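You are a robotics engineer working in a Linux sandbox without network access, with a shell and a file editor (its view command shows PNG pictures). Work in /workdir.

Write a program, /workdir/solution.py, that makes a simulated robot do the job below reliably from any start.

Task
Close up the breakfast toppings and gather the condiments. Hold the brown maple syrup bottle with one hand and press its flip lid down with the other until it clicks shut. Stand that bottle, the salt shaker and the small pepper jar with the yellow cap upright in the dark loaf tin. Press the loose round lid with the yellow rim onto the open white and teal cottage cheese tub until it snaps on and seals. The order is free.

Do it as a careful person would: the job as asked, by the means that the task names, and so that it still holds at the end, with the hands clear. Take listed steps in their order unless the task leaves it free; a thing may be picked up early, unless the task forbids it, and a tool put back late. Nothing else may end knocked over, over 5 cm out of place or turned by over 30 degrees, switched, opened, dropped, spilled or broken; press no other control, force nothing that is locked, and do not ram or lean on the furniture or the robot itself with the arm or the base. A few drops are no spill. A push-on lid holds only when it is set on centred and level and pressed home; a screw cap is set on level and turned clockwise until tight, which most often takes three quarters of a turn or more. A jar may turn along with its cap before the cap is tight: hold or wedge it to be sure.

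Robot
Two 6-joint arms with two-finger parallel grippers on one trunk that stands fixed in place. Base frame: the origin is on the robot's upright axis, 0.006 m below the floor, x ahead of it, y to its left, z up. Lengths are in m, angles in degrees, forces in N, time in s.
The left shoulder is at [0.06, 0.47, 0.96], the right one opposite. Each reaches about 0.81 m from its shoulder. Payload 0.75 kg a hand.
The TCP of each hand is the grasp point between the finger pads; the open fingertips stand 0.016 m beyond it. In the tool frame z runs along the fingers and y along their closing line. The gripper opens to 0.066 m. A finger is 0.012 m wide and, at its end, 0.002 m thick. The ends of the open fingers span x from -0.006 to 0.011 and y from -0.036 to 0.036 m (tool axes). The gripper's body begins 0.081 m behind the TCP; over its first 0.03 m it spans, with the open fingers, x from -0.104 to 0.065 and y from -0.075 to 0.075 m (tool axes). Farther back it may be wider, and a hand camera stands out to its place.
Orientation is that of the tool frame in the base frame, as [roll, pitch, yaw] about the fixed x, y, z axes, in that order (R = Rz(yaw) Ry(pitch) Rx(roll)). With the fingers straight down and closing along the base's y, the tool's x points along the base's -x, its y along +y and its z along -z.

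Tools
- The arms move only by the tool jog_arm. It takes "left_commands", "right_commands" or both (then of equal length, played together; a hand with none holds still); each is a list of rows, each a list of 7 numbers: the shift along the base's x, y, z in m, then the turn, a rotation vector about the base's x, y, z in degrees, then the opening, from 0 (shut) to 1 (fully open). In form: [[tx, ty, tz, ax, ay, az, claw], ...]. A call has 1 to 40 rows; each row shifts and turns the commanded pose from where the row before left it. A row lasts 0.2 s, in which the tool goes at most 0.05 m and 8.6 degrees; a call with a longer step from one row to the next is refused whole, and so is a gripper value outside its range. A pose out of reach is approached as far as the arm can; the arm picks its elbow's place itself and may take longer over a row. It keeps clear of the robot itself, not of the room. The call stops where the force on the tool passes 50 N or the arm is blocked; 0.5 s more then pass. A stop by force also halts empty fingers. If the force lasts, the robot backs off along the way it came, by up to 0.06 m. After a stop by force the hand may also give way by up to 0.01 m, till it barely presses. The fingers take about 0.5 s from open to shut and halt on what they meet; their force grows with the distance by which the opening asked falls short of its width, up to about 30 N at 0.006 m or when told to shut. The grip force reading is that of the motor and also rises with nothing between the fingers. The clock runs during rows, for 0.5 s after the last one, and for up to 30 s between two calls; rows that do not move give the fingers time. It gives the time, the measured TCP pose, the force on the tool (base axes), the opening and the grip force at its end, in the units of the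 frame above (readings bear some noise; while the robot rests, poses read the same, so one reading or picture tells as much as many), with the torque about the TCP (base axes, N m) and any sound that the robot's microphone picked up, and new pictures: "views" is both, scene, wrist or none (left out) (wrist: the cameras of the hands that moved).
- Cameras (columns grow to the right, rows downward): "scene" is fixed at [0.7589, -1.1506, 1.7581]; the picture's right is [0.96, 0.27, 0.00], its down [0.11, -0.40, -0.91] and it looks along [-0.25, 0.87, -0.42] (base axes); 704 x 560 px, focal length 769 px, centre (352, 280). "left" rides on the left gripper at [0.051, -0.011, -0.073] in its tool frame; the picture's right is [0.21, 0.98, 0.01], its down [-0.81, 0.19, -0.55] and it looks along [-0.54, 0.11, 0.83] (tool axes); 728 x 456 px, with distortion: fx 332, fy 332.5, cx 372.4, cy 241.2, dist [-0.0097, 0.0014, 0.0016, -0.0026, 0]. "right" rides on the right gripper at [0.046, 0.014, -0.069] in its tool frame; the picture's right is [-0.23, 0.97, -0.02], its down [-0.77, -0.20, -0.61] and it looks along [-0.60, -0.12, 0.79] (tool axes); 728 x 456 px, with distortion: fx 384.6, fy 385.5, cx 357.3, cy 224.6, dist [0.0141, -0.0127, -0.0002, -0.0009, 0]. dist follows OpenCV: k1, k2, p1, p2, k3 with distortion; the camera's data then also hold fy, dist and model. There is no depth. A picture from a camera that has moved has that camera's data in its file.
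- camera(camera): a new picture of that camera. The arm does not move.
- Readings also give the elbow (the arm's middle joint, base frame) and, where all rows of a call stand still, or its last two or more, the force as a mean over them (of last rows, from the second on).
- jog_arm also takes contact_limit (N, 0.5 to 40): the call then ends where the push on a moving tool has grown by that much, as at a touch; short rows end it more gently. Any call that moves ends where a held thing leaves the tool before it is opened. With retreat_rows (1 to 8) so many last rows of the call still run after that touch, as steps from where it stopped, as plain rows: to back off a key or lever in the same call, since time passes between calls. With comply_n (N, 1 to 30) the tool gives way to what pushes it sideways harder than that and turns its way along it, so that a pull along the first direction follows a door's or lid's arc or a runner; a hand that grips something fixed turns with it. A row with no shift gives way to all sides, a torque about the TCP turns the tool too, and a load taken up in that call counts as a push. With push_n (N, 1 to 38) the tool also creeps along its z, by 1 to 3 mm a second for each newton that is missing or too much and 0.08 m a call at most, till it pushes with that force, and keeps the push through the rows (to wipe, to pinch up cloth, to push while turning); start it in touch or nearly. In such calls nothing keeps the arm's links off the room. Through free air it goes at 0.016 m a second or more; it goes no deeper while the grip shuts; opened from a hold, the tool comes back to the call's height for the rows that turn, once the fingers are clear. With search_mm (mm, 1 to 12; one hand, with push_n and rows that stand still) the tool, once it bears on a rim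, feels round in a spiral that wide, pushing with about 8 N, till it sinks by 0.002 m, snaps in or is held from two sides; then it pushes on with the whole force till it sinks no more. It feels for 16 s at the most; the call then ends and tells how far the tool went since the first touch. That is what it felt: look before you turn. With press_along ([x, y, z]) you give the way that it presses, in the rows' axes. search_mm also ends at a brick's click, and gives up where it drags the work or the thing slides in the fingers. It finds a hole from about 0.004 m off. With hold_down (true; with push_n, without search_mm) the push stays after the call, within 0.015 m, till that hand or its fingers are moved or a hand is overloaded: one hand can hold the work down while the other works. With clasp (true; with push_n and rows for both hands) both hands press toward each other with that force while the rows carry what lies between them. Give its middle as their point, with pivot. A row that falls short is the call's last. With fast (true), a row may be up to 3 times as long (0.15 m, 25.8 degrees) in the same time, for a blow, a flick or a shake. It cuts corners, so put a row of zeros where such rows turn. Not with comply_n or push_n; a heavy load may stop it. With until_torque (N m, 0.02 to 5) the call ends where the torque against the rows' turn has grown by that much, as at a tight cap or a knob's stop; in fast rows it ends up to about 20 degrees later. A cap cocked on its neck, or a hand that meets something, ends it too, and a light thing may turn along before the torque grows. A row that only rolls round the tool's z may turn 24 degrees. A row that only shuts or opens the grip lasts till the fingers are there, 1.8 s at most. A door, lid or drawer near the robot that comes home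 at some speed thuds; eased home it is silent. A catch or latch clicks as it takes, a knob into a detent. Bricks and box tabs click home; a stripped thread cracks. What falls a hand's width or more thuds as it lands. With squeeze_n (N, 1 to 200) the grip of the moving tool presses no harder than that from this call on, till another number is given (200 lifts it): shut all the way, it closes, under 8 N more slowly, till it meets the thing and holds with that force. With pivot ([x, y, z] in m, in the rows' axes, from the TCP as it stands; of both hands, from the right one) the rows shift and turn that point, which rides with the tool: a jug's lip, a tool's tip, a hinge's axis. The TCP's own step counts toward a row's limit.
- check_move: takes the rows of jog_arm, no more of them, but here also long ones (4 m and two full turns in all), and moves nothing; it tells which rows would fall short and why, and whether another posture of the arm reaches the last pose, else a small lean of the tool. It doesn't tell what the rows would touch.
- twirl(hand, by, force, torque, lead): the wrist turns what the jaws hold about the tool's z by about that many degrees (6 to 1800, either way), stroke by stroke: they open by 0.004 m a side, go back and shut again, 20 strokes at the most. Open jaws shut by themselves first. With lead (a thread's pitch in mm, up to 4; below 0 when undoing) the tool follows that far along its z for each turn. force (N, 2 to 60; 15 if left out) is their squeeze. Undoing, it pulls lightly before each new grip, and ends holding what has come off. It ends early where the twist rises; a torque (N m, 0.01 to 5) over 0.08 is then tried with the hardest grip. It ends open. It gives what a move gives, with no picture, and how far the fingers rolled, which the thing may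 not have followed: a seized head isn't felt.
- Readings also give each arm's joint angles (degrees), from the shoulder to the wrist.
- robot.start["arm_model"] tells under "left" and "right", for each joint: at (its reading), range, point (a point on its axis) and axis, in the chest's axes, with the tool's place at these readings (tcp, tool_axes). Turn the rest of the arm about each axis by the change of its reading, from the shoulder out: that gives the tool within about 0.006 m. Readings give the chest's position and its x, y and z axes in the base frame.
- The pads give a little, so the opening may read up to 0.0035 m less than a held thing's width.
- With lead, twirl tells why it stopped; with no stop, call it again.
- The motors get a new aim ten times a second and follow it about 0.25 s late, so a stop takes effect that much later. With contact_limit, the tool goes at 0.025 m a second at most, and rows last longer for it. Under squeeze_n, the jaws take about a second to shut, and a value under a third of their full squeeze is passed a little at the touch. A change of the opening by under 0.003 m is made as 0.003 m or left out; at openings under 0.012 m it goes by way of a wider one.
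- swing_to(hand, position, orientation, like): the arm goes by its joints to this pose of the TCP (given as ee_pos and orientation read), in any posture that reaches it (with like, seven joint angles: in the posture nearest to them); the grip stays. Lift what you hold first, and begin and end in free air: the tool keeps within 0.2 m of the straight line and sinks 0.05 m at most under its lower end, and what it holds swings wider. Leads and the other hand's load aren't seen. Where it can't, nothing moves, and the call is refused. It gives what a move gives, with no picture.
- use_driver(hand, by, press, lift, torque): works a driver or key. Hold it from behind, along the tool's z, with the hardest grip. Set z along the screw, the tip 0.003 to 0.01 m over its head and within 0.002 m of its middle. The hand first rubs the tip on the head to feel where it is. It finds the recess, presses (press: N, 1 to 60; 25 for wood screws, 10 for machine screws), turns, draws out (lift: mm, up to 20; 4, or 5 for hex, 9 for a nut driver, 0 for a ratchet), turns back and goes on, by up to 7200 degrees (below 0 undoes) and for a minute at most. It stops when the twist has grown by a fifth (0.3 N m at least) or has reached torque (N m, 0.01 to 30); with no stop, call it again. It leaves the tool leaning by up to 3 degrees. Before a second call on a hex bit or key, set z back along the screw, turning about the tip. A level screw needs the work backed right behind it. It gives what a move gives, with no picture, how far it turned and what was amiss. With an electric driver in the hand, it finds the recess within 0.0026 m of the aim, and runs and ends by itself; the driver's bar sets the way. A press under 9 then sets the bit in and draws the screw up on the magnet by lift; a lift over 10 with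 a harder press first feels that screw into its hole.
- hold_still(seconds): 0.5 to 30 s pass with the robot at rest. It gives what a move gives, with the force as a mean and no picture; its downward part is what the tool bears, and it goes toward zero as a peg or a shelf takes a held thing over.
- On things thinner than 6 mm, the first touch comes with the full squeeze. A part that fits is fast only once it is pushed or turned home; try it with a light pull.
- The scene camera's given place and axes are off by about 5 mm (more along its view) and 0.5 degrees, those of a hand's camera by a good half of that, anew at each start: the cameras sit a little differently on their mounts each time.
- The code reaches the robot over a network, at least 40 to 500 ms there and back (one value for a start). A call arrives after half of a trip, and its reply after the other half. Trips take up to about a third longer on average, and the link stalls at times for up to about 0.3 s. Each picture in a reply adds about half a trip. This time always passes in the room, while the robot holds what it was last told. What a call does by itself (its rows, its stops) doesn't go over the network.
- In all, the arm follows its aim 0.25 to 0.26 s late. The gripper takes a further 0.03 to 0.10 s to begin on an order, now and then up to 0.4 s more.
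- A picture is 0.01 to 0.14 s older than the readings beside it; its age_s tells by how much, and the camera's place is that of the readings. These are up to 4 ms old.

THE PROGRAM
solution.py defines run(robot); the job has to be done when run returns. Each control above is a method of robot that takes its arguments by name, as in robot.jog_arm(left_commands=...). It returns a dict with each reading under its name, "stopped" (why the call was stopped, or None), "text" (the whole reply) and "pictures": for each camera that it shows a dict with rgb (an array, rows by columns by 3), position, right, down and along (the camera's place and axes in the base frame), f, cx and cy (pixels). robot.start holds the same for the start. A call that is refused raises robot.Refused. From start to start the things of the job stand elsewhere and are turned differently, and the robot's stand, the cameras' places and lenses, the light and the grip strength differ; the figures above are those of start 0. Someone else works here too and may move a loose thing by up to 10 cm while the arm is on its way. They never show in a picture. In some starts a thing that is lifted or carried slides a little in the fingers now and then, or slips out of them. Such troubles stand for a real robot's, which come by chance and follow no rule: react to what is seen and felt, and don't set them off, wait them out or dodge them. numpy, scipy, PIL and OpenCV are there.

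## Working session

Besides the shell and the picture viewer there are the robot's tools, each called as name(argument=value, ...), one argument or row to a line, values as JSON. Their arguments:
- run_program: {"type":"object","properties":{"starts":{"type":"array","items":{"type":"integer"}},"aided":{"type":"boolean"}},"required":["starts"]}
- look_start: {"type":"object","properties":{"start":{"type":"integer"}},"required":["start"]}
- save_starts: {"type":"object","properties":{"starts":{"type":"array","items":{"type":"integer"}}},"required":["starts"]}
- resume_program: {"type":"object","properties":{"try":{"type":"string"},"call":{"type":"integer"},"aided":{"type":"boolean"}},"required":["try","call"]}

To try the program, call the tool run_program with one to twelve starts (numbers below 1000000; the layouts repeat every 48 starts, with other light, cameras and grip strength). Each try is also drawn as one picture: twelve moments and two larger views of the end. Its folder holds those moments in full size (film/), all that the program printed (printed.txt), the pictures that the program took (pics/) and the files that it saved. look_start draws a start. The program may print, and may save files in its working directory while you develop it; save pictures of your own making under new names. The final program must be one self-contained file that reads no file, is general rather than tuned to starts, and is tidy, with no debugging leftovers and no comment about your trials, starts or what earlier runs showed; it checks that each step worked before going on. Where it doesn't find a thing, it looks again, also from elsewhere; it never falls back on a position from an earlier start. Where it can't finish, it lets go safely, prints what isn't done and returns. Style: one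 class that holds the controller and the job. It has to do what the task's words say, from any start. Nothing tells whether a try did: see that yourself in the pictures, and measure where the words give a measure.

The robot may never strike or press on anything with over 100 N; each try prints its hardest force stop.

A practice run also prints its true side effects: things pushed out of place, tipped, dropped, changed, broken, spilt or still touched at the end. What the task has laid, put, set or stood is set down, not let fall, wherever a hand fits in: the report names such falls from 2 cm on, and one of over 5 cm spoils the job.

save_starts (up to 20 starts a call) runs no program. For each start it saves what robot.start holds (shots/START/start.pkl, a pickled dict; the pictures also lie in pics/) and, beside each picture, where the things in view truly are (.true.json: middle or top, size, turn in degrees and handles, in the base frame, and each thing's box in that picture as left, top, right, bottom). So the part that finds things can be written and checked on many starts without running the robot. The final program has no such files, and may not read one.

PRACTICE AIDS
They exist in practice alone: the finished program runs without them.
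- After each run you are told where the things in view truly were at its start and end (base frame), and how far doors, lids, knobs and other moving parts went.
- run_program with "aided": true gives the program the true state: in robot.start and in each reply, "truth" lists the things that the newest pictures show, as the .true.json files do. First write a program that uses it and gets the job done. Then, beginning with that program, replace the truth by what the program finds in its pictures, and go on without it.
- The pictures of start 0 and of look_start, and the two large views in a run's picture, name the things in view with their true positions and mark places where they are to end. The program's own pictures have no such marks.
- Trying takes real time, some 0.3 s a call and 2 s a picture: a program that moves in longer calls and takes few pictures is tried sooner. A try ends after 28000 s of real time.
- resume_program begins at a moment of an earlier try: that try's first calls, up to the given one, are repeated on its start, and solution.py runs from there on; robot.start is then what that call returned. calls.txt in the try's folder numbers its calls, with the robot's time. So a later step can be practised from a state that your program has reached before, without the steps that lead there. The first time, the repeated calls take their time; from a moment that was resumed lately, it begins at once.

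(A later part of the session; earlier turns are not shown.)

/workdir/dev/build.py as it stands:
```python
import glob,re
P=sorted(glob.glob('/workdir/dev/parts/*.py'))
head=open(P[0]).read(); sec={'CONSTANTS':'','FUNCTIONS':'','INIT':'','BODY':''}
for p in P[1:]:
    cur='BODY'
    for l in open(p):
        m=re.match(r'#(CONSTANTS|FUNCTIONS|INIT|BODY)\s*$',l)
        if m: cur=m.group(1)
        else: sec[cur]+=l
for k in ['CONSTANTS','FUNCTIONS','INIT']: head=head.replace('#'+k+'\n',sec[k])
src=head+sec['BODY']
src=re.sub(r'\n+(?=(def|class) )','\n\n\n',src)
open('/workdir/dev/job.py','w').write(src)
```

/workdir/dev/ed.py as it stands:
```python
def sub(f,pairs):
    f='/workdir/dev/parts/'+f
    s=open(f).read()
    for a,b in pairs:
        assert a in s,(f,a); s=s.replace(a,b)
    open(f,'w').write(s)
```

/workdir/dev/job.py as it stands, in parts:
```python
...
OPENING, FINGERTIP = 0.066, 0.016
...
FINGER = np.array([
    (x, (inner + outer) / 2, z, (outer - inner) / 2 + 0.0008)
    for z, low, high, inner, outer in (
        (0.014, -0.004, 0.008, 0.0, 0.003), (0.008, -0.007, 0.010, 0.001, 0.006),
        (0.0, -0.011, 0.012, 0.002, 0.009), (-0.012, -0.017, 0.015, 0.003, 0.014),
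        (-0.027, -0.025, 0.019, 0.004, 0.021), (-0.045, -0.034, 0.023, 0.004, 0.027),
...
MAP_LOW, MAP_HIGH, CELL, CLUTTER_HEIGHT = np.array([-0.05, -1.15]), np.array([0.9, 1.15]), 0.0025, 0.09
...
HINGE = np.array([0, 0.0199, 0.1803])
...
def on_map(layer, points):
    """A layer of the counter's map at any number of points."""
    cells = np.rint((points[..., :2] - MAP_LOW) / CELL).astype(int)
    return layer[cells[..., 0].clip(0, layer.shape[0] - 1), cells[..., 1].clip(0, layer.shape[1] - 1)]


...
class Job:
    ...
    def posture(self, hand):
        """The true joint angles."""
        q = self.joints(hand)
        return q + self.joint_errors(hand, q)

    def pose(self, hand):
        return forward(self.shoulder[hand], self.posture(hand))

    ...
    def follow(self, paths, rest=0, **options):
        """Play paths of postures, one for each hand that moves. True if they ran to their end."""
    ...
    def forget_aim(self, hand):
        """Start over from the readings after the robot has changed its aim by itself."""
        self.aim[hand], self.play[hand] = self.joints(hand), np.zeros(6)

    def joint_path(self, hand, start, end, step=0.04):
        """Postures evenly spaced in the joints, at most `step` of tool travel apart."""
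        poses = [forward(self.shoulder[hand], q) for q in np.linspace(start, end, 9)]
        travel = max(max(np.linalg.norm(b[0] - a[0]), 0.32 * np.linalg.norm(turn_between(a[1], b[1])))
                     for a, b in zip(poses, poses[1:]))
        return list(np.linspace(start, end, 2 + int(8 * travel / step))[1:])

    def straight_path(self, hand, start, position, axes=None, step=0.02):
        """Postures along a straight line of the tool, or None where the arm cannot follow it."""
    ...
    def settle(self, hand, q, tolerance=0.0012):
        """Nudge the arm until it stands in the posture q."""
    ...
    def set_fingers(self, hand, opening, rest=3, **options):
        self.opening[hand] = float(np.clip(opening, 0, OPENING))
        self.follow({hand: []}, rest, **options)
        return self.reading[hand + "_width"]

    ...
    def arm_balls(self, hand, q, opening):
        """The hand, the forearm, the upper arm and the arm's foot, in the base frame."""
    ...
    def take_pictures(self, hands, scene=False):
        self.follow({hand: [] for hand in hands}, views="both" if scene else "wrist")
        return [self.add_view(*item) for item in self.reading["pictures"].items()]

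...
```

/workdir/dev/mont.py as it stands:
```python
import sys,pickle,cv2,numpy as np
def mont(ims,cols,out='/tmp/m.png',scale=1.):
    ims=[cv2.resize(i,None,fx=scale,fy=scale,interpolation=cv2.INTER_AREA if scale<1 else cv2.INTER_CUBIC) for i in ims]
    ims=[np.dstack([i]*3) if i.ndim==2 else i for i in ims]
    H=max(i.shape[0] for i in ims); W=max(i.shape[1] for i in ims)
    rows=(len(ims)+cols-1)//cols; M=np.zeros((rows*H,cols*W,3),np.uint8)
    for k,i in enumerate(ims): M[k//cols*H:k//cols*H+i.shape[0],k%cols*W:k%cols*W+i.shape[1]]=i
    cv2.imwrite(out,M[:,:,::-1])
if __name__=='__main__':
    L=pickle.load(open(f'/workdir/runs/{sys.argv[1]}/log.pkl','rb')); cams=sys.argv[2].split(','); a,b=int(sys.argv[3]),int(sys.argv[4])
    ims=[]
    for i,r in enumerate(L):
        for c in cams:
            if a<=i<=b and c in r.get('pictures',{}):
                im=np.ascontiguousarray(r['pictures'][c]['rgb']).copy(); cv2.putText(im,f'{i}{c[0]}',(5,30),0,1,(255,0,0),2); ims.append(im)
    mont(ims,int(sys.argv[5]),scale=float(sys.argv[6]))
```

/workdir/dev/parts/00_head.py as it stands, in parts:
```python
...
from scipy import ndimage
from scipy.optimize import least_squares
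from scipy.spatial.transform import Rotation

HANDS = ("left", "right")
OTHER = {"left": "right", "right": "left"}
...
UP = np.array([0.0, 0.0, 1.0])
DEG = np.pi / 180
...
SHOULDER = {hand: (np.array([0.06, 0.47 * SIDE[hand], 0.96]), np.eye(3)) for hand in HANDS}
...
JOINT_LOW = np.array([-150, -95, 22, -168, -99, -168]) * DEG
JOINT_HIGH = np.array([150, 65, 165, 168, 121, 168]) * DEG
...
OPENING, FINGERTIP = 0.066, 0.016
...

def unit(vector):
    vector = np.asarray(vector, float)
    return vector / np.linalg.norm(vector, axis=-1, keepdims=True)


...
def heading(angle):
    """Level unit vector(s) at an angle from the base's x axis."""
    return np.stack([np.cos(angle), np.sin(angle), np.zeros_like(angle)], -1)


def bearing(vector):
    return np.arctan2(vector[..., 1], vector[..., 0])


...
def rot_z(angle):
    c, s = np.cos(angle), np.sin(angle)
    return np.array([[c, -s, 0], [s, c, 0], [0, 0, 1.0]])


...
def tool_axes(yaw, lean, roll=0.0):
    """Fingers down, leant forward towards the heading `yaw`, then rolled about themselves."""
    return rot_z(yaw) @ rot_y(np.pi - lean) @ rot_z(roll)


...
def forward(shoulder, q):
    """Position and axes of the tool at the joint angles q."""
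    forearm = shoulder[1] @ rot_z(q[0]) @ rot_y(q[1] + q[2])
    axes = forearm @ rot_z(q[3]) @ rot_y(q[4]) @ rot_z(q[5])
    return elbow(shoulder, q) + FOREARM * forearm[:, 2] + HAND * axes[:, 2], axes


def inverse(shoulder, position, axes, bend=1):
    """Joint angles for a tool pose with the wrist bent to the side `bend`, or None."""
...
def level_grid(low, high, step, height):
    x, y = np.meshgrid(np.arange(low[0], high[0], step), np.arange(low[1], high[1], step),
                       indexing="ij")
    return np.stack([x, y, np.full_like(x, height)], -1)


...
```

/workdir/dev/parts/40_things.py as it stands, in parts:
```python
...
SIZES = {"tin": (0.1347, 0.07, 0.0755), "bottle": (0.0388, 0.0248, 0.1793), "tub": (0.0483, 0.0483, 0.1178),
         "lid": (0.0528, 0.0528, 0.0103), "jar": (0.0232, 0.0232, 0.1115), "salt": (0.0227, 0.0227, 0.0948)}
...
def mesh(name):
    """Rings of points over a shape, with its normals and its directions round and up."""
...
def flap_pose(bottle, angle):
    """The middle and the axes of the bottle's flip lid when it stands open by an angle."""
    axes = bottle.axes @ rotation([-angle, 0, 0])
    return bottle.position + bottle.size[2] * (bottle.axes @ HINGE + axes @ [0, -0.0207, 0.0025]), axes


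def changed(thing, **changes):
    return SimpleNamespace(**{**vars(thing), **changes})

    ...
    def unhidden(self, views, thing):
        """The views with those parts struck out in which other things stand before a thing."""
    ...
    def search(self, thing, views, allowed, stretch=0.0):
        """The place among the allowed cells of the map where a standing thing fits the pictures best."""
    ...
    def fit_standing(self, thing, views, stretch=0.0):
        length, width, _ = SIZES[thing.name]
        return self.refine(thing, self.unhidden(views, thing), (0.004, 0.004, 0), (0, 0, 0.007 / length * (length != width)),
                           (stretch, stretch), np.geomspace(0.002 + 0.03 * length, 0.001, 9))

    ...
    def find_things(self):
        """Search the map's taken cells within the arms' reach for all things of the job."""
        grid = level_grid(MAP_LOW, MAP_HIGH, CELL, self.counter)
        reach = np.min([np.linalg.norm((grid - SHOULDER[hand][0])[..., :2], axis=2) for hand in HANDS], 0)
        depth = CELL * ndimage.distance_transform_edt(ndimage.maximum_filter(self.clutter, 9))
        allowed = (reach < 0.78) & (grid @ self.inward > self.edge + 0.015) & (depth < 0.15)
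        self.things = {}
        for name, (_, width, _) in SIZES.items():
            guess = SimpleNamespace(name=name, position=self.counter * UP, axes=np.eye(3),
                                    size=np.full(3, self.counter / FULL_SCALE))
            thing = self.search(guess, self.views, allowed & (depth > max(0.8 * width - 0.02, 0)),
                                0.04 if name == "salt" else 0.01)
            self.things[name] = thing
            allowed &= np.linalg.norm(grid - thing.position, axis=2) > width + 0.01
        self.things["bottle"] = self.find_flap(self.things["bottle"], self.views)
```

View /tmp/m.png

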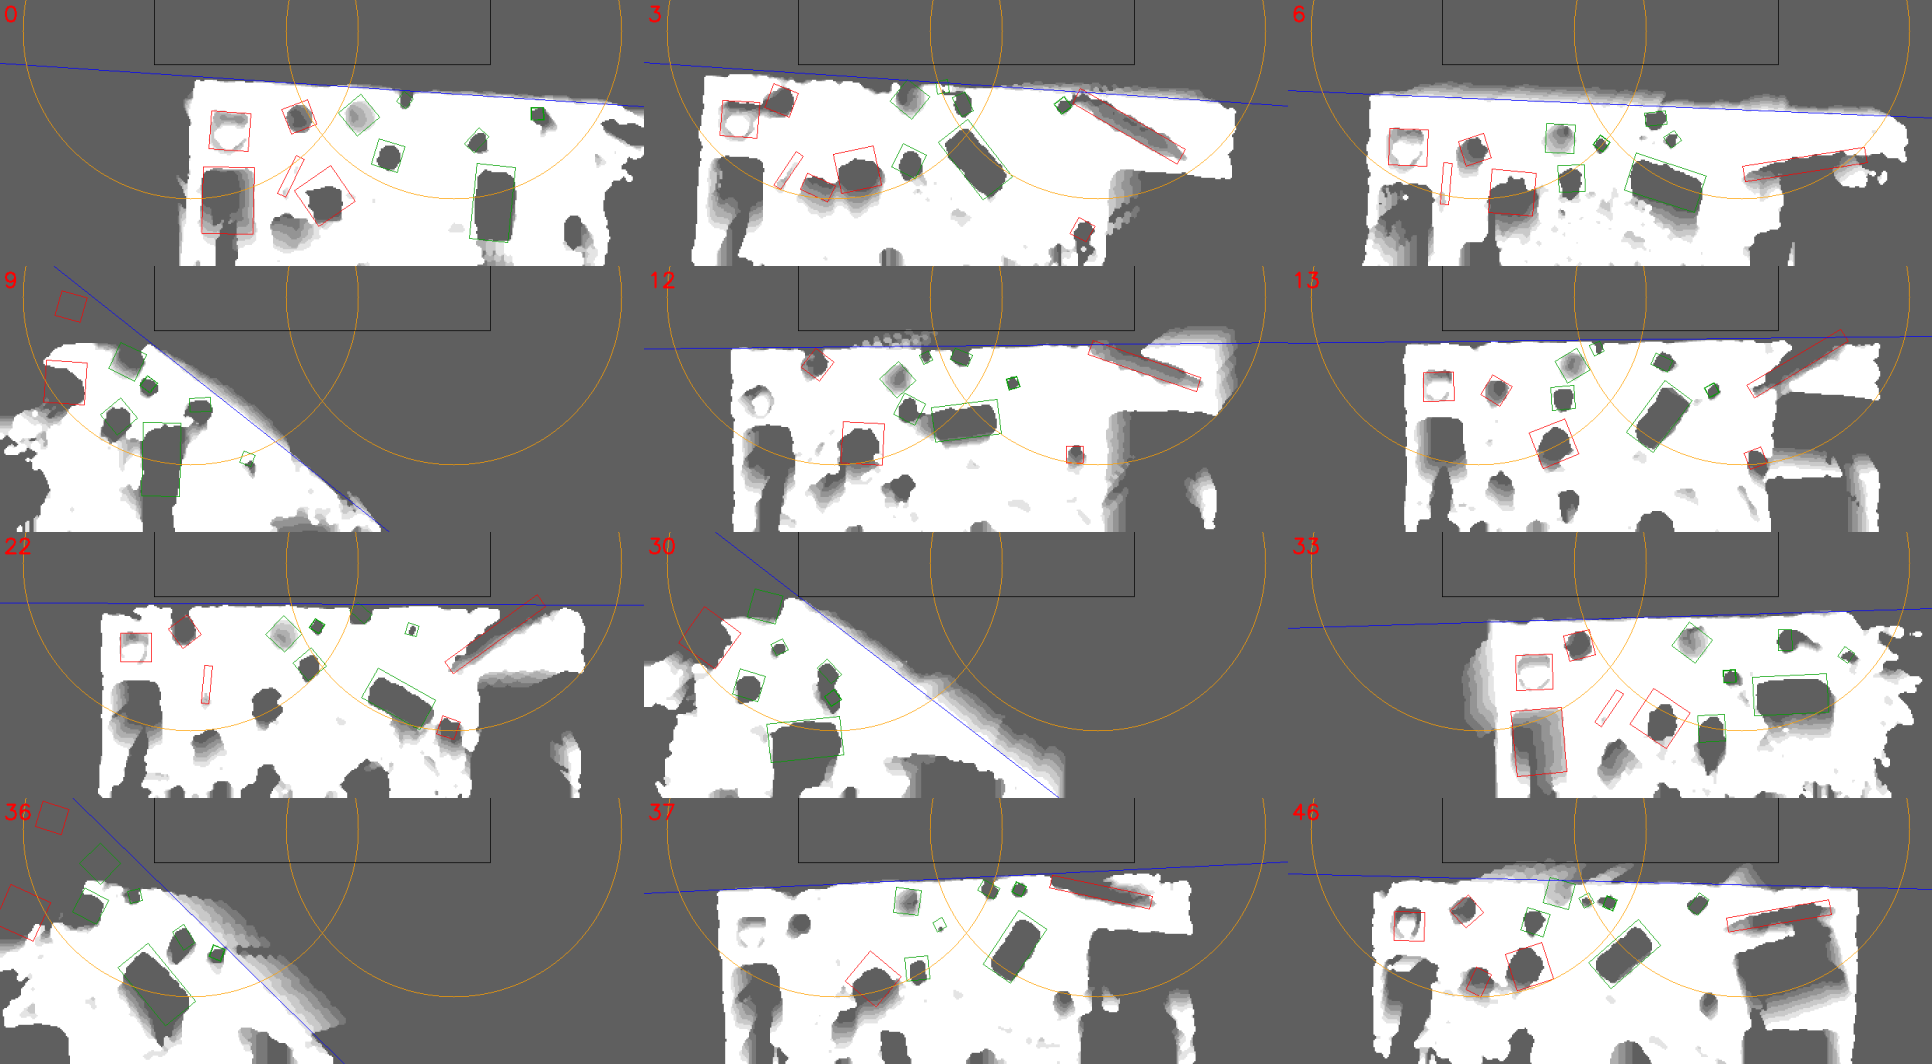

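```bash
cd /workdir/dev; cat > parts/50_plan.py <<'E'
#CONSTANTS

# The top of the trunk's platform, its front and its half width.
PLATFORM_TOP, PLATFORM_FRONT, PLATFORM_SIDE = 0.833, 0.18, 0.6
#FUNCTIONS

def outside(*distances):
    """The distance to a box, given the distances beyond its faces along each axis."""
    distances = np.array(distances)
    return np.sqrt((np.maximum(distances, 0)**2).sum(0)) + np.minimum(distances.max(0), 0)


def distance_to(thing, points):
    x, y, z = np.moveaxis((points - thing.position) @ thing.axes / thing.size, -1, 0)
    length, width, height = SIZES[thing.name]
    if thing.name == "tin":
        wall = outside(np.abs(x) - length + 0.03, np.abs(y) - width + 0.03) - 0.03
        inner = np.interp(z, (0.005, height), (0.024, 0.009))
        return thing.size[0] * outside(np.maximum(wall, -inner - wall), z - height)
    if thing.name == "bottle":
        length, width = (np.interp(z, (0.108, 0.157), (half, 0.02)) for half in (length, width))
    distance = thing.size[0] * outside(np.hypot(np.maximum(np.abs(x) - length + width, 0), y) - width,
                                       np.abs(z - height / 2) - height / 2)
    if thing.name == "bottle" and thing.flap > 0:
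        middle, axes = flap_pose(thing, thing.flap)
        x, y, z = np.moveaxis((points - middle) @ axes, -1, 0)
        return np.minimum(distance, outside(np.hypot(x, y) - 0.022, np.abs(z) - 0.005))
    return distance


def skin(thing):
    """Points spread over a thing."""
    return thing.position + mesh(thing.name)[0][:, ::5].reshape(-1, 3) * thing.size @ thing.axes.T


def carried(thing, pose):
    """A thing that is given in the tool frame, in the base frame."""
    return changed(thing, position=pose[0] + pose[1] @ thing.position, axes=pose[1] @ thing.axes)


def in_tool(thing, pose):
    return changed(thing, position=(thing.position - pose[0]) @ pose[1], axes=pose[1].T @ thing.axes)


def strain(path):
    """A cost for postures near the joints' limits or with a straight wrist."""
    low = np.where(np.arange(6) == 4, 22 * DEG, JOINT_LOW)
    return 2 * np.exp(-np.minimum(path - low, JOINT_HIGH - path) / DEG / [5, 5, 10, 5, 7, 5]).sum(-1)


def squeeze(gap, scale=0.008):
    """A cost for passing close to something."""
    return 4 * np.exp(np.minimum(-gap / scale, 20))

#INIT
        self.load = dict.fromkeys(HANDS)
        self.clutter_gaps = {}
#BODY

    # ---------------------------------------------------------------- planning moves

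    def map_obstacles(self):
        """Keep the distances to what stands on the counter besides the things of the job."""
        grid = level_grid(MAP_LOW, MAP_HIGH, CELL, self.counter)
        foreign = grid @ self.inward > self.edge + 0.015
        for thing in self.things.values():
            foreign &= ~ndimage.binary_fill_holes(distance_to(thing, grid) < 0.035)
        for low, high in ((0.02, 0.04), (0.05, 0.07), (0.08, CLUTTER_HEIGHT)):
            taken = ndimage.binary_opening(foreign & (self.clutter > low), np.ones((5, 5)))
            self.clutter_gaps[high] = np.float32(CELL * ndimage.distance_transform_edt(~taken) - 0.015)

    def crowding(self, hand, path, opening, load=None, touch=(), other=None, scale=0.008):
        """For each posture, a cost for how near the arm and its load come to anything.

        The fingers may meet what `touch` names. `other` holds the balls of the other arm.
        """
        balls = np.array([self.arm_balls(hand, q, opening)[:-4] for q in path])
        if load:
            points = np.array([skin(carried(load, forward(self.shoulder[hand], q))) for q in path])
            balls = np.concatenate([balls, np.pad(points, ((0, 0), (0, 0), (0, 1)))], 1)
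        points, radii = balls[..., :3], balls[..., 3]
        x, y, z = np.moveaxis(points, -1, 0)
        gaps = {name: distance_to(thing, points) for name, thing in self.things.items()}
        gaps["counter"] = outside(self.edge - points @ self.inward, z - self.counter)
        gaps["platform"] = outside(x - PLATFORM_FRONT, np.abs(y) - PLATFORM_SIDE, z - PLATFORM_TOP)
        gaps["head"] = np.hypot(x + 0.19, y) - 0.1
        if other is not None:
            gaps["arm"] = (cdist(other[:, :3], points.reshape(-1, 3)) - other[:, 3:]).min(0).reshape(x.shape)
        for name in set(touch) & set(gaps):
            gaps[name][:, :2 * len(FINGER)] = 1
        clutter = np.min([outside(on_map(layer, points), z - self.counter - height)
                          for height, layer in self.clutter_gaps.items()], 0)
        return (squeeze((np.min(list(gaps.values()), 0) - radii).min(1), scale)
                + np.clip(2 - (clutter - radii).min(1) / 0.01, 0, 4))

    def trace(self, hand, poses):
        """The postures for a row of tool poses, or None unless the arm passes smoothly through them."""
        path = []
        for position, axes in poses:
            q = inverse(self.shoulder[hand], position, axes)
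            if q is None or q[4] < 15 * DEG or (path and np.abs(q - path[-1]).max() > 50 * DEG):
                return None
            path.append(q)
        return np.array(path)

    def balls(self, hand):
        return self.arm_balls(hand, self.posture(hand), self.reading[hand + "_width"])

    def way_cost(self, hand, path):
        """The cost of a free move: its length, its nearness to things and the tilt of its load."""
        load, path = self.load[hand], np.array(path)
        cost = self.crowding(hand, path, max(self.opening[hand], self.reading[hand + "_width"]), load,
                             other=self.balls(OTHER[hand]), scale=0.012)
        cost = cost + 10 * np.maximum(cost - 3, 0) + 0.2 * strain(path)
        if load:
            up = UP @ self.pose(hand)[1]
            tilts = np.array([np.linalg.norm(forward(self.shoulder[hand], q)[1] @ up - UP) for q in path])
            cost += (tilts / 0.45)**4
        return (cost + 0.05).sum()

    def go(self, hand, goal):
        """Move freely to a posture: up and in as far as needed, across, and down again."""
        start, step = self.posture(hand), 0.025 if self.load[hand] else 0.04
        ends = []
        for q in (start, goal):
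            position = forward(self.shoulder[hand], q)[0]
            paths = (self.straight_path(hand, q, position + rise * UP - back * heading(q[0]), step=0.025)
                     for rise, back in product((0, 0.05, 0.1, 0.16, 0.24), (0, 0.07, 0.15)))
            ends.append([(self.way_cost(hand, path), path) for path in paths if path])
        best, route = np.inf, None
        for (leave, out), (arrive, back) in sorted(product(*ends), key=lambda pair: pair[0][0] + pair[1][0]):
            if leave + arrive < best:
                across = self.joint_path(hand, out[-1], back[-1], step)
                if leave + arrive + 0.05 * len(across) < best:
                    cost = leave + arrive + self.way_cost(hand, across)
                    if cost < best:
                        best, route = cost, out + across + back[::-1] + [goal]
        require(best < 80, "no free way for the arm")
        self.move(hand, route)

    def move(self, hand, path, **options):
        require(path, "a move is out of reach")
        require(self.follow({hand: path}, **options), f"a move fell short: {self.reading['stopped']}")

    def line(self, hand, position, axes=None, step=0.015, tolerance=None):
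        """Move the tool in a straight line."""
        path = self.straight_path(hand, self.posture(hand), position, axes, step)
        self.move(hand, path)
        if tolerance:
            self.settle(hand, path[-1], tolerance)

    def park(self, hand):
        home = inverse(SHOULDER[hand], SHOULDER[hand][0] + [0.22, 0, 0.27], tool_axes(0, 10 * DEG))
        if np.abs(self.posture(hand) - home).max() > 5 * DEG:
            self.go(hand, home)

    # ---------------------------------------------------------------- looking again

    def viewpoints(self, hand, target, distance, count):
        """Postures from which a hand's camera sees a point from different sides, with their costs."""
        options, radial = [], bearing(target - SHOULDER[hand][0])
        sight = unit([0, 0, 0.03] - self.mount[hand])
        for turn, lean, roll, far in self.random.uniform((-1.3, 0, -2.8, 0), (1.3, 1.2, 2.8, 1), (400, 4)):
            axes = tool_axes(radial + turn, lean, roll)
            path = self.trace(hand, [(target - axes @ (self.mount[hand] + (distance + 0.4 * far**3) * sight), axes)])
            if path is not None:
                slant = np.arccos(-(axes @ sight)[2])
                options.append((6 * far**3 + (abs(slant - 0.55) / 0.35)**3, path[0], axes @ sight))
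        if not options:
            return []
        costs, postures, sights = map(np.array, zip(*options))
        costs += strain(postures) + self.crowding(hand, postures, OPENING, scale=0.03)**3
        chosen, q = [], self.posture(hand)
        for _ in range(count):
            best = (costs + 0.3 * np.abs(postures - q).max(1)).argmin()
            q = postures[best]
            chosen.append((costs[best], q))
            costs += 3 * np.maximum(1 - np.linalg.norm(sights - sights[best], axis=1) / 0.8, 0)
        return [option for option in chosen if option[0] < 15]

    def look_at(self, target, distance=0.25, count=2, hand=None):
        """Picture a point from several sides."""
        hand = hand or min(HANDS, key=lambda hand: np.linalg.norm(target - SHOULDER[hand][0]))
        views = []
        self.opening[hand] = OPENING
        for _, q in self.viewpoints(hand, target, distance, count):
            self.go(hand, q)
            views += self.take_pictures([hand], scene=not views)
        return views

    def near(self, position, radius):
        """The cells of the counter's map round a point."""
        grid = level_grid(MAP_LOW, MAP_HIGH, CELL, position[2])
        return (np.linalg.norm(grid - position, axis=2) < radius) & (grid @ self.inward > self.edge)

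    def notice(self, views):
        """Follow things that the pictures show to have moved, and give their names."""
        moved = []
        for name, thing in self.things.items():
            here = self.fit_standing(thing, views)
            if here.sight > 0.5 and here.fit < 0.6 * thing.usual:
                found = self.search(thing, self.unhidden(views, thing), self.near(thing.position, 0.12))
                if (found.fit > max(0.7 * thing.usual, here.fit + 0.15)
                        and np.linalg.norm(found.position - thing.position) > 0.008):
                    self.things[name] = found
                    moved.append(name)
        return moved

    def locate(self, name, hand=None):
        """Find a thing anew from near by, looking farther round if it is not there."""
        thing, views = self.things[name], []
        for radius, distance in ((0.03, 0.24), (0.15, 0.32), (0.35, 0.4)):
            views += self.look_at(thing.position + SIZES[name][2] / 2 * UP, distance, 2, hand)
            found = self.search(thing, views, self.near(thing.position, radius))
            if found.fit > 0.65 * thing.usual:
                self.things[name] = found
                self.notice(views)
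                return views
        raise RuntimeError(f"the {name} is not to be seen")
E
cat > parts/60_carry.py <<'E'
#CONSTANTS

# Where things are gripped: the height, the width there, the leans of the tool, and the step between
# the sides from which it may come.
GRIPS = {"jar": ((0.072, 0.046, range(0, 76, 15), 20),), "salt": ((0.068, 0.037, range(0, 76, 15), 20),),
         "bottle": ((0.1, 0.0495, (50, 60, 70, 80), 180), (0.169, 0.04, range(0, 76, 15), 20))}
PAD = 0.009
#FUNCTIONS

def grip_pose(thing, grip, back=0.0, rise=0.0):
    """The tool's pose for a grip on a standing thing, drawn back along itself or raised."""
    axes = thing.axes @ tool_axes(grip.side, grip.lean, grip.roll)
    return thing.position + (grip.height * thing.size[2] + rise) * UP - (PAD + back) * axes[:, 2], axes


def stand_off(thing, grip):
    """How far the tool has to be drawn back for the fingers to be clear of a thing."""
    length, _, height = SIZES[thing.name]
    return 0.025 + min((height - grip.height) / np.cos(grip.lean), length / max(np.sin(grip.lean), 0.1))

#BODY

    # ---------------------------------------------------------------- carrying things

    def lift_height(self, thing):
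        return SIZES["tin"][2] * thing.size[2] + 0.02 if self.in_tin(thing) else 0.03

    def in_tin(self, thing):
        tin = self.things["tin"]
        return (np.abs((thing.position - tin.position) @ tin.axes) < tin.size * SIZES["tin"]).all()

    def grips(self, thing, hands=HANDS, wanted=None):
        """The usable grips on a thing as it stands. Grips that hold it alike have the same key."""
        known, self.things = self.things, {**self.things, thing.name: thing}
        found, lift = {}, self.lift_height(thing)
        for hand, (height, width, leans, step), roll in product(hands, GRIPS[thing.name], (0, 180)):
            for lean, side in product(leans, range(0, 360, step)):
                key = (hand, height, lean, roll, side * (thing.name == "bottle"))
                if wanted is not None and key not in wanted:
                    continue
                grip = SimpleNamespace(hand=hand, height=height, width=width * thing.size[0], thing=thing,
                                       side=side * DEG, lean=lean * DEG, roll=roll * DEG)
                path = self.trace(hand, (grip_pose(thing, grip, *offset) for offset in (
                    (0, lift), (0, 0), (stand_off(thing, grip) / 2, 0), (stand_off(thing, grip), 0))))
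                if path is not None:
                    grip.path = path
                    grip.cost = (strain(path).max() + 0.3 * (lean / 45 - 0.7)**2
                                 + self.crowding(hand, path, grip.width + 0.018, touch=[thing.name]).max())
                    if grip.cost < (found[key].cost if key in found else 7):
                        found[key] = grip
        self.things = known
        return found

    def standing_cost(self, thing):
        """A cost for how near a thing would stand to others."""
        points = skin(thing)
        gap = min(distance_to(other, points).min() for other in self.things.values() if other.name != thing.name)
        return squeeze(gap, 0.006 if self.in_tin(thing) else 0.015)

    def free_stands(self, thing, yaws):
        """Poses between the arms in which a thing may be stood for a while, with their costs."""
        along = np.cross(UP, self.inward)
        spots = [(self.edge + depth) * self.inward + side * along + self.counter * UP
                 for depth, side in product((0.055, 0.1, 0.145), np.arange(-0.25, 0.26, 0.05))]
        spots = [(8 * max(np.linalg.norm(spot - SHOULDER[hand][0]) - 0.5 for hand in HANDS), spot) for spot in spots
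                 if min(on_map(layer, spot) for layer in self.clutter_gaps.values()) > 0.05]
        spots += [(4, np.array([PLATFORM_FRONT - 0.06, y, PLATFORM_TOP])) for y in (-0.06, 0.06)]
        stands = [(cost, changed(thing, position=spot, axes=rot_z(yaw))) for (cost, spot), yaw in product(spots, yaws)]
        stands = [(cost + 3 * self.standing_cost(stand), stand) for cost, stand in stands if not self.in_tin(stand)]
        return sorted((option for option in stands if option[0] < 6), key=lambda option: option[0])

    def best_carry(self, picks, goals):
        """The cheapest pair of like grips on a thing where it is and at one of its goals."""
        best = (np.inf, None, None)
        for cost, goal in sorted(goals, key=lambda option: option[0]):
            wanted = {key for key, pick in picks.items() if cost + pick.cost + 0.3 < best[0]}
            for key, place in self.grips(goal, {key[0] for key in wanted}, wanted).items():
                if cost + picks[key].cost + place.cost < best[0]:
                    best = (cost + picks[key].cost + place.cost, picks[key], place)
        return best

    def plan_carry(self, name, goals):
        """Grips that take a thing to a goal, or else to a stand from which it can go on."""
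        thing = self.things[name]
        picks = self.grips(thing)
        best = self.best_carry(picks, goals)
        if best[0] > 6:
            places = {}
            for cost, goal in sorted(goals, key=lambda option: option[0])[:24]:
                for key, place in self.grips(goal).items():
                    places[key] = min(places.get(key, np.inf), cost + place.cost)
            floor = 3 + min(places.values(), default=np.inf) + min((pick.cost for pick in picks.values()), default=np.inf)
            for cost, stand in self.free_stands(thing, np.arange(8 if name == "bottle" else 1) * 45 * DEG)[:40]:
                if floor + cost + 1 < best[0]:
                    grips = self.grips(stand)
                    onward = min((grip.cost + places.get(key, np.inf) for key, grip in grips.items()), default=np.inf)
                    for key in grips.keys() & picks.keys():
                        total = 3 + cost + picks[key].cost + grips[key].cost + onward
                        if total < best[0]:
                            best = (total, picks[key], grips[key])
        require(best[1], f"no grip takes the {name} to its place")
        return best[1:]

    def confirm(self, name, hand):
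        """Check from close by that nothing was moved, and give the thing as this hand's camera sees it."""
        thing, views = self.things[name], self.take_pictures([hand], scene=True)
        require(not self.notice(views), "something was moved")
        seen = self.fit_standing(thing, [view for view in views if view.camera == hand])
        require(seen.fit > 0.4 * thing.usual and np.linalg.norm(seen.position - thing.position) < 0.015,
                f"the {name} is not where it was")
        self.things[name] = seen
        return seen

    def grasp(self, grip):
        hand, name = grip.hand, grip.thing.name
        self.park(OTHER[hand])
        self.opening[hand] = OPENING
        self.go(hand, grip.path[-1])
        thing = self.confirm(name, hand)
        self.opening[hand] = min(grip.width + 0.02, OPENING)
        self.line(hand, *grip_pose(thing, grip, stand_off(thing, grip) - 0.01), tolerance=0.002)
        self.line(hand, *grip_pose(thing, grip), step=0.01, tolerance=0.0012)
        width = self.set_fingers(hand, 0)
        require(abs(width - grip.width) < 0.009, f"the fingers missed the {name}")

    def release(self, hand, back):
        """Open the fingers a little and draw them back."""
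        self.load[hand] = None
        self.set_fingers(hand, self.reading[hand + "_width"] + 0.018)
        position, axes = self.pose(hand)
        self.line(hand, position - back * axes[:, 2], step=0.01)

    def carry(self, name, goals):
        """Take a thing one stage towards the best of its goals."""
        pick, place = self.plan_carry(name, goals)
        hand, goal = pick.hand, place.thing
        self.grasp(pick)
        thing = self.things.pop(name)
        self.load[hand] = in_tool(thing, self.pose(hand))
        self.line(hand, *grip_pose(thing, pick, rise=self.lift_height(thing)), step=0.008)
        self.go(hand, place.path[0])
        self.settle(hand, place.path[0], 0.002)
        self.take_pictures([hand], scene=True)
        self.line(hand, *grip_pose(goal, place, rise=0.012), step=0.012, tolerance=0.002)
        self.line(hand, *grip_pose(goal, place, rise=-0.003), step=0.004)
        self.things[name] = goal
        self.release(hand, stand_off(goal, place))
        self.locate(name, hand)

    def slots(self, name):
        """Poses of a thing in the tin, with costs that fill the tin from its far end."""
        tin, thing = self.things["tin"], self.things[name]
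        away = min((tin.position - SHOULDER[hand][0] for hand in HANDS), key=np.linalg.norm)
        axes = tin.axes if away @ tin.axes[:, 0] > 0 else tin.axes @ rot_z(np.pi)
        yaws, sides = (range(0, 360, 20), [0]) if name == "bottle" else ([0], [-0.01, 0, 0.01])
        slots = []
        for x, y, yaw in product(np.linspace(-0.072, 0.072, 13), sides, yaws):
            slot = changed(thing, position=tin.position + axes @ (tin.size * [x, y, 0.005]), axes=axes @ rot_z(yaw * DEG))
            cost = self.standing_cost(slot)
            if cost < 2:
                slots.append((2 * cost + (0 if name == "bottle" else 40 * (0.072 - x)), slot))
        return sorted(slots, key=lambda option: option[0])[:60]
E
python - <<'E'
from ed import sub
sub('00_head.py',[("from scipy.optimize import least_squares\n","from scipy.spatial.distance import cdist\n"),
("def unit(","""def require(condition, trouble):
    if not condition:
        raise RuntimeError(trouble)


def unit(""")])
sub('40_things.py',[("self.things[name] = thing\n","self.things[name] = changed(thing, usual=thing.fit, flap=0)\n")])
E
python build.py; rm ../runs/*/things.pkl
cat > pt.py <<'E'
from off import *
cv2.setNumThreads(1)
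def show(g): return f'{g.hand[0]} h{g.height} l{g.lean/DEG:.0f} r{g.roll/DEG:.0f} c{g.cost:.1f}'
for s in map(int,sys.argv[1:]):
    j,T=found(s); j.map_obstacles(); o=f'{s}'
    for n in ('salt','jar','bottle'):
        for k in range(3):
            t=time.time()
            try: a,b=j.plan_carry(n,j.slots(n))
            except RuntimeError as e: o+=f' | {e}'; break
            j.things[n]=b.thing; tin=j.things['tin']
            o+=f' | {n} {show(a)}>{b.cost:.1f} {((b.thing.position-tin.position)@tin.axes*1e3)[:2].round()} {time.time()-t:.0f}s'
            if j.in_tin(b.thing): break
    print(o,flush=True)
E
export OMP_NUM_THREADS=1 OPENBLAS_NUM_THREADS=1; (python pt.py 0 3 6 9 12 13 > /tmp/a.txt 2>&1 & python pt.py 22 30 33 36 37 46 > /tmp/b.txt 2>&1; wait); cat /tmp/a.txt /tmp/b.txt
```

```text
0 | salt l h0.068 l45 r0 c0.1>3.0 [24. -0.] 1s | jar l h0.072 l30 r0 c0.1>0.8 [-48.  -0.] 0s | no grip takes the bottle to its place
3 | salt l h0.068 l45 r0 c0.3>0.7 [58. -0.] 0s | jar l h0.072 l45 r0 c0.3>1.1 [-12.  -0.] 0s | bottle l h0.169 l60 r180 c0.1>0.2 [-69.  -0.] 0s
6 | salt l h0.068 l30 r0 c0.7>0.7 [-58.   0.] 0s | jar l h0.072 l45 r0 c0.2>1.1 [12.  0.] 0s | bottle l h0.169 l45 r0 c0.1>0.3 [70.  0.] 0s
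9 | salt r h0.068 l45 r0 c0.1>0.9 [70.  0.] 0s | jar r h0.072 l30 r0 c0.1>0.6 [0. 0.] 0s | bottle r h0.169 l45 r0 c0.1>0.3 [-58.   0.] 0s
12 | salt l h0.068 l45 r0 c0.7>1.0 [63. -0.] 0s | jar l h0.072 l30 r0 c0.0>0.9 [11. -0.] 0s | bottle r h0.169 l45 r180 c0.0>0.1 [-53.  -0.] 0s
13 | salt l h0.068 l15 r0 c0.1>0.5 [-62.   0.] 0s | jar l h0.072 l15 r180 c0.1>0.5 [0. 0.] 0s | bottle l h0.169 l30 r180 c0.1>0.0 [51.  0.] 0s
22 | salt l h0.068 l15 r0 c0.1>0.3 [52. -0.] 0s | jar l h0.072 l15 r0 c0.1>0.5 [-10.  -0.] 0s | bottle l h0.169 l30 r180 c0.1>0.1 [-63.  -0.] 0s
30 | salt r h0.068 l45 r0 c0.1>1.1 [-70.  -0.] 0s | jar r h0.072 l45 r0 c1.5>1.1 [0. 0.] 0s | bottle r h0.169 l60 r180 c0.2>0.5 [58.  0.] 0s
33 | salt l h0.068 l30 r0 c0.0>0.4 [ 70. -10.] 0s | jar l h0.072 l15 r0 c0.1>0.5 [12. -0.] 0s | bottle l h0.169 l45 r0 c0.1>0.2 [-59.   0.] 0s
36 | salt r h0.068 l30 r0 c1.4>1.6 [60.  0.] 0s | jar r h0.072 l30 r0 c0.1>0.6 [-12.   0.] 0s | bottle r h0.169 l45 r0 c0.1>0.1 [-72.  -0.] 0s
37 | salt l h0.068 l30 r0 c0.3>0.6 [-62.  -0.] 0s | jar l h0.072 l15 r180 c0.1>0.5 [0. 0.] 0s | bottle l h0.169 l30 r180 c0.1>0.1 [51.  0.] 0s
46 | salt r h0.068 l30 r0 c0.0>1.3 [-63.   9.] 0s | jar l h0.072 l30 r0 c0.0>0.7 [-11.   0.] 0s | bottle l h0.169 l30 r0 c0.0>0.1 [53. -0.] 0s
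```

```bash
cd /workdir/dev; python - <<'E'
from ed import sub
sub('60_carry.py',[("""        yaws, sides = (range(0, 360, 20), [0]) if name == "bottle" else ([0], [-0.01, 0, 0.01])
        slots = []
        for x, y, yaw in product(np.linspace(-0.072, 0.072, 13), sides, yaws):
""","""        yaws, sides = (range(0, 360, 20), [0]) if name == "bottle" else ([0], [-0.01, 0, 0.01])
        later = sum(other != name and not self.in_tin(self.things[other]) for other in GRIPS)
        slots = []
        for x, y, yaw in product(np.arange(0.072, 0.058 * later - 0.075, -0.012), sides, yaws):
"""),("(0 if name == \"bottle\" else 40 * (0.072 - x))","30 * (0.072 - x) * (later > 0)"),
("return best[1:]","return best"),("pick, place = self.plan_carry","_, pick, place = self.plan_carry")])
E
cat > parts/70_flap.py <<'E'
#CONSTANTS

# The way of the fingertips that shuts the flip lid: behind and above its hinge.
SWEEP = ((0.058, 0.045), (0.058, -0.004), (0.036, 0.002), (0.018, 0.018), (0.0, 0.028), (-0.016, 0.026), (-0.026, 0.02),
         (-0.029, 0.014))
#FUNCTIONS

def sweep_poses(bottle, stance):
    axes = bottle.axes @ stance
    return [(bottle.position + bottle.axes @ (HINGE * bottle.size[2] + [0, y * bottle.size[2], z])
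             - FINGERTIP * axes[:, 2], axes) for y, z in SWEEP]

#BODY

    # ---------------------------------------------------------------- the bottle's flip lid

    def plan_shutting(self, bottle):
        """The cheapest grip on the bottle with a stance in which the other hand shuts its lid."""
        holds = self.grips(bottle, wanted=set(product(HANDS, *zip(GRIPS["bottle"][0][:1]), GRIPS["bottle"][0][2], (0, 180), (0, 180))))
        holds = sorted(holds.values(), key=lambda grip: grip.cost)
        known, self.things = self.things, {**self.things, "bottle": bottle}
        best = (np.inf, None, None)
        for hand, turn, lean, roll in product({OTHER[grip.hand] for grip in holds}, range(-45, 46, 15), (35, 45, 55, 65), (0, 180)):
            stance = tool_axes((turn - 90) * DEG, lean * DEG, roll * DEG)
            ramp = np.arctan2(-stance[1, 2], -stance[2, 2]) - roll / 15 * DEG
            path = self.trace(hand, sweep_poses(bottle, stance)) if ramp > bottle.flap - 112 * DEG else None
            if path is not None:
                for hold in holds:
                    cost = hold.cost + strain(path).max() + (turn / 45)**2 + (lean / 50)**4
                    if hold.hand != hand and cost < best[0]:
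                        other = self.arm_balls(hold.hand, hold.path[1], hold.width)
                        cost += self.crowding(hand, path, 0, touch=["bottle"], other=other).max()
                        best = min(best, (cost, hold, stance), key=lambda option: option[0])
        self.things = known
        return best

    def press(self, hand, force, seconds=3.0):
        """Press straight down with the shut fingers and lift them again. Tells whether something clicked."""
        position, axes = self.pose(hand)
        self.follow({hand: []}, round(seconds / 0.2), push_n=force, press_along=[0, 0, -1])
        sounds = self.reading["text"].partition("heard")[2]
        self.lift_off(hand, position[2])
        return "click" in sounds or "snap" in sounds

    def lift_off(self, hand, height):
        """Raise a hand until it is above a height, however deep its aim has sunk."""
        for _ in range(6):
            if self.pose(hand)[0][2] < height + 0.004:
                row = [0, 0, 0.01, 0, 0, 0, self.opening[hand] / OPENING]
                self.reading = self.robot.jog_arm(**{hand + "_commands": [row] * 3})
        self.forget_aim(hand)

    def shut_bottle(self):
        """Hold the bottle where both hands reach it, swing its lid over and press it until it clicks."""
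        bottle = self.things["bottle"]
        cost, hold, stance = self.plan_shutting(bottle)
        if cost > 4:
            goals, least = [], cost - 2
            for own, stand in self.free_stands(bottle, np.arange(-40, 221, 20) * DEG):
                if own < least:
                    goals.append((own + self.plan_shutting(stand)[0], stand))
                    least = min(least, goals[-1][0])
            if least < cost - 2:
                self.carry("bottle", [(2 * own, stand) for own, stand in goals if own < min(least + 2, cost - 2)])
                return
        require(hold, "the bottle cannot be reached with both hands")
        self.grasp(hold)
        hand = OTHER[hold.hand]
        self.opening[hand] = 0.03
        self.go(hand, self.trace(hand, sweep_poses(bottle, stance))[0])
        bottle = self.confirm("bottle", hand)
        self.set_fingers(hand, 0)
        for position, axes in sweep_poses(bottle, stance):
            self.line(hand, position, axes, step=0.006)
            self.take_pictures(HANDS)
        for force in (10, 18, 26, 32):
            if self.press(hand, force):
                self.things["bottle"] = changed(bottle, flap=0)
                break
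            self.line(hand, position, axes, step=0.006)
        self.take_pictures(HANDS, True)
        self.park(hand)
        self.release(hold.hand, stand_off(bottle, hold))
E
python build.py
cat > pt.py <<'E'
from off import *
cv2.setNumThreads(1)
def show(g): return f'{g.hand[0]} h{g.height} l{g.lean/DEG:.0f} r{g.roll/DEG:.0f} c{g.cost:.1f}'
for s in map(int,sys.argv[1:]):
    j,T=found(s); j.map_obstacles(); o=[f'{s}']
    def carry(n,goals):
        c,a,b=j.plan_carry(n,goals); j.things[n]=b.thing; tin=j.things['tin']
        o.append(f'{n} {show(a)}>{b.cost:.1f} '+(f'{((b.thing.position-tin.position)@tin.axes*1e3)[:2].round()}' if j.in_tin(b.thing) else f'at {b.thing.position.round(2)} {bearing(b.thing.axes[:,0])/DEG:.0f}')+f' {time.time()-t:.0f}s')
    def grasp(g):
        c,h,st=j.plan_shutting(j.things['bottle']); o.append(f'SHUT {c:.1f} {show(h)} {st[:,2].round(2)}'); j.things['bottle'].flap=0; raise KeyError
    j.carry=carry; j.grasp=grasp
    for n in ('salt','jar','bottle'):
        for k in range(6):
            t=time.time()
            try: j.shut_bottle() if j.things[n].flap else carry(n,j.slots(n))
            except KeyError: pass
            except RuntimeError as e: o.append(str(e)); break
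            if j.in_tin(j.things[n]): break
    print(' | '.join(o),flush=True)
E
export OMP_NUM_THREADS=1 OPENBLAS_NUM_THREADS=1; (python pt.py 0 3 6 9 12 13 > /tmp/a.txt 2>&1 & python pt.py 22 30 33 36 37 46 > /tmp/b.txt 2>&1; wait); cat /tmp/a.txt /tmp/b.txt
```

```text
0 | salt l h0.068 l60 r0 c0.2>5.2 [ 48. -10.] 0s | jar l h0.072 l45 r0 c0.1>1.1 [-12.  -0.] 0s | bottle l h0.169 l30 r0 c0.0>0.1 at [0.31 0.03 0.93] 160 2s | SHUT 0.7 l h0.1 l70 r0 c0.3 [ 0.   -0.57 -0.82] | bottle l h0.169 l45 r0 c0.0>0.1 [-72.  -0.] 0s
3 | salt l h0.068 l45 r0 c0.3>0.7 [58. -0.] 0s | jar l h0.072 l45 r0 c0.3>1.1 [-12.  -0.] 0s | bottle l h0.169 l60 r180 c0.2>0.1 at [ 0.31 -0.02  0.9 ] 80 5s | SHUT 1.3 l h0.1 l70 r0 c0.3 [ 0.18 -0.68 -0.71] | bottle r h0.169 l60 r0 c0.1>0.2 [-69.   0.] 0s
6 | salt l h0.068 l30 r0 c0.7>0.7 [-58.   0.] 0s | jar l h0.072 l45 r0 c0.2>1.1 [12.  0.] 0s | bottle l h0.169 l45 r180 c0.0>0.1 at [ 0.37 -0.02  0.91] 160 4s | SHUT 0.7 l h0.1 l70 r180 c0.3 [ 0.   -0.57 -0.82] | bottle l h0.169 l45 r0 c0.1>0.3 [70. -0.] 0s
9 | salt r h0.068 l45 r0 c0.1>0.9 [70.  0.] 0s | jar r h0.072 l30 r0 c0.1>0.6 [0. 0.] 0s | bottle r h0.169 l15 r0 c0.1>0.1 at [ 0.12 -0.06  0.83] -140 9s | SHUT 0.6 l h0.1 l70 r180 c0.3 [ 0.   -0.57 -0.82] | bottle r h0.169 l45 r0 c0.1>0.1 [-58.   0.] 0s
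12 | salt l h0.068 l45 r0 c0.7>1.0 [63. -0.] 0s | jar l h0.072 l30 r0 c0.0>0.9 [11. -0.] 0s | SHUT 0.8 l h0.1 l70 r0 c0.3 [-0.15 -0.55 -0.82] | bottle r h0.169 l45 r180 c0.0>0.1 [-53.  -0.] 0s
13 | salt l h0.068 l15 r0 c0.1>0.5 [-62.   0.] 0s | jar l h0.072 l15 r180 c0.1>0.5 [0. 0.] 0s | bottle l h0.169 l30 r180 c0.0>0.0 at [0.27 0.   0.79] -140 5s | SHUT 0.7 l h0.1 l70 r0 c0.3 [-0.15 -0.55 -0.82] | bottle l h0.169 l30 r180 c0.0>0.0 [51.  0.] 0s
22 | salt l h0.068 l15 r0 c0.1>0.3 [52. -0.] 0s | jar l h0.072 l15 r0 c0.1>0.5 [-10.  -0.] 0s | SHUT 2.3 r h0.1 l70 r0 c0.8 [ 0.   -0.71 -0.71] | bottle l h0.169 l30 r180 c0.0>0.1 [-63.   0.] 0s
30 | salt r h0.068 l45 r0 c0.1>1.1 [-70.  -0.] 0s | jar r h0.072 l45 r0 c1.5>1.1 [0. 0.] 0s | bottle r h0.169 l15 r0 c0.2>0.2 at [ 0.12 -0.06  0.83] -140 11s | SHUT 0.6 l h0.1 l70 r180 c0.3 [ 0.   -0.57 -0.82] | bottle r h0.169 l60 r180 c0.2>0.5 [58.  0.] 0s
33 | salt l h0.068 l30 r0 c0.0>0.4 [ 70. -10.] 0s | jar l h0.072 l30 r0 c0.1>0.4 [0. 0.] 0s | bottle l h0.169 l30 r0 c0.0>0.0 at [0.31 0.01 0.91] 160 3s | SHUT 0.6 l h0.1 l70 r180 c0.3 [ 0.   -0.57 -0.82] | bottle l h0.169 l45 r180 c0.0>0.1 [-59.   0.] 0s
36 | salt r h0.068 l30 r0 c1.4>1.6 [60. -0.] 0s | jar r h0.072 l30 r0 c0.1>0.6 [-12.   0.] 0s | bottle r h0.169 l30 r0 c0.0>0.0 at [ 0.12 -0.06  0.83] -140 8s | SHUT 0.6 l h0.1 l70 r0 c0.2 [ 0.   -0.57 -0.82] | bottle r h0.169 l45 r0 c0.1>0.1 [-72.   0.] 0s
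37 | salt l h0.068 l30 r0 c0.3>0.6 [-62.  -0.] 0s | jar l h0.072 l15 r180 c0.1>0.5 [0. 0.] 0s | SHUT 2.2 l h0.1 l60 r0 c0.2 [ 0.5  -0.5  -0.71] | bottle l h0.169 l15 r0 c0.0>0.1 [51. -0.] 0s
46 | salt r h0.068 l30 r0 c0.0>1.3 [-63.   9.] 0s | jar l h0.072 l30 r0 c0.0>0.7 [-0.  0.] 0s | bottle l h0.169 l15 r180 c0.1>0.2 at [ 0.3  -0.01  0.82] 0 4s | SHUT 0.7 r h0.1 l70 r0 c0.3 [-0.15 -0.55 -0.82] | bottle l h0.169 l30 r0 c0.0>0.1 [53. -0.] 0s
```

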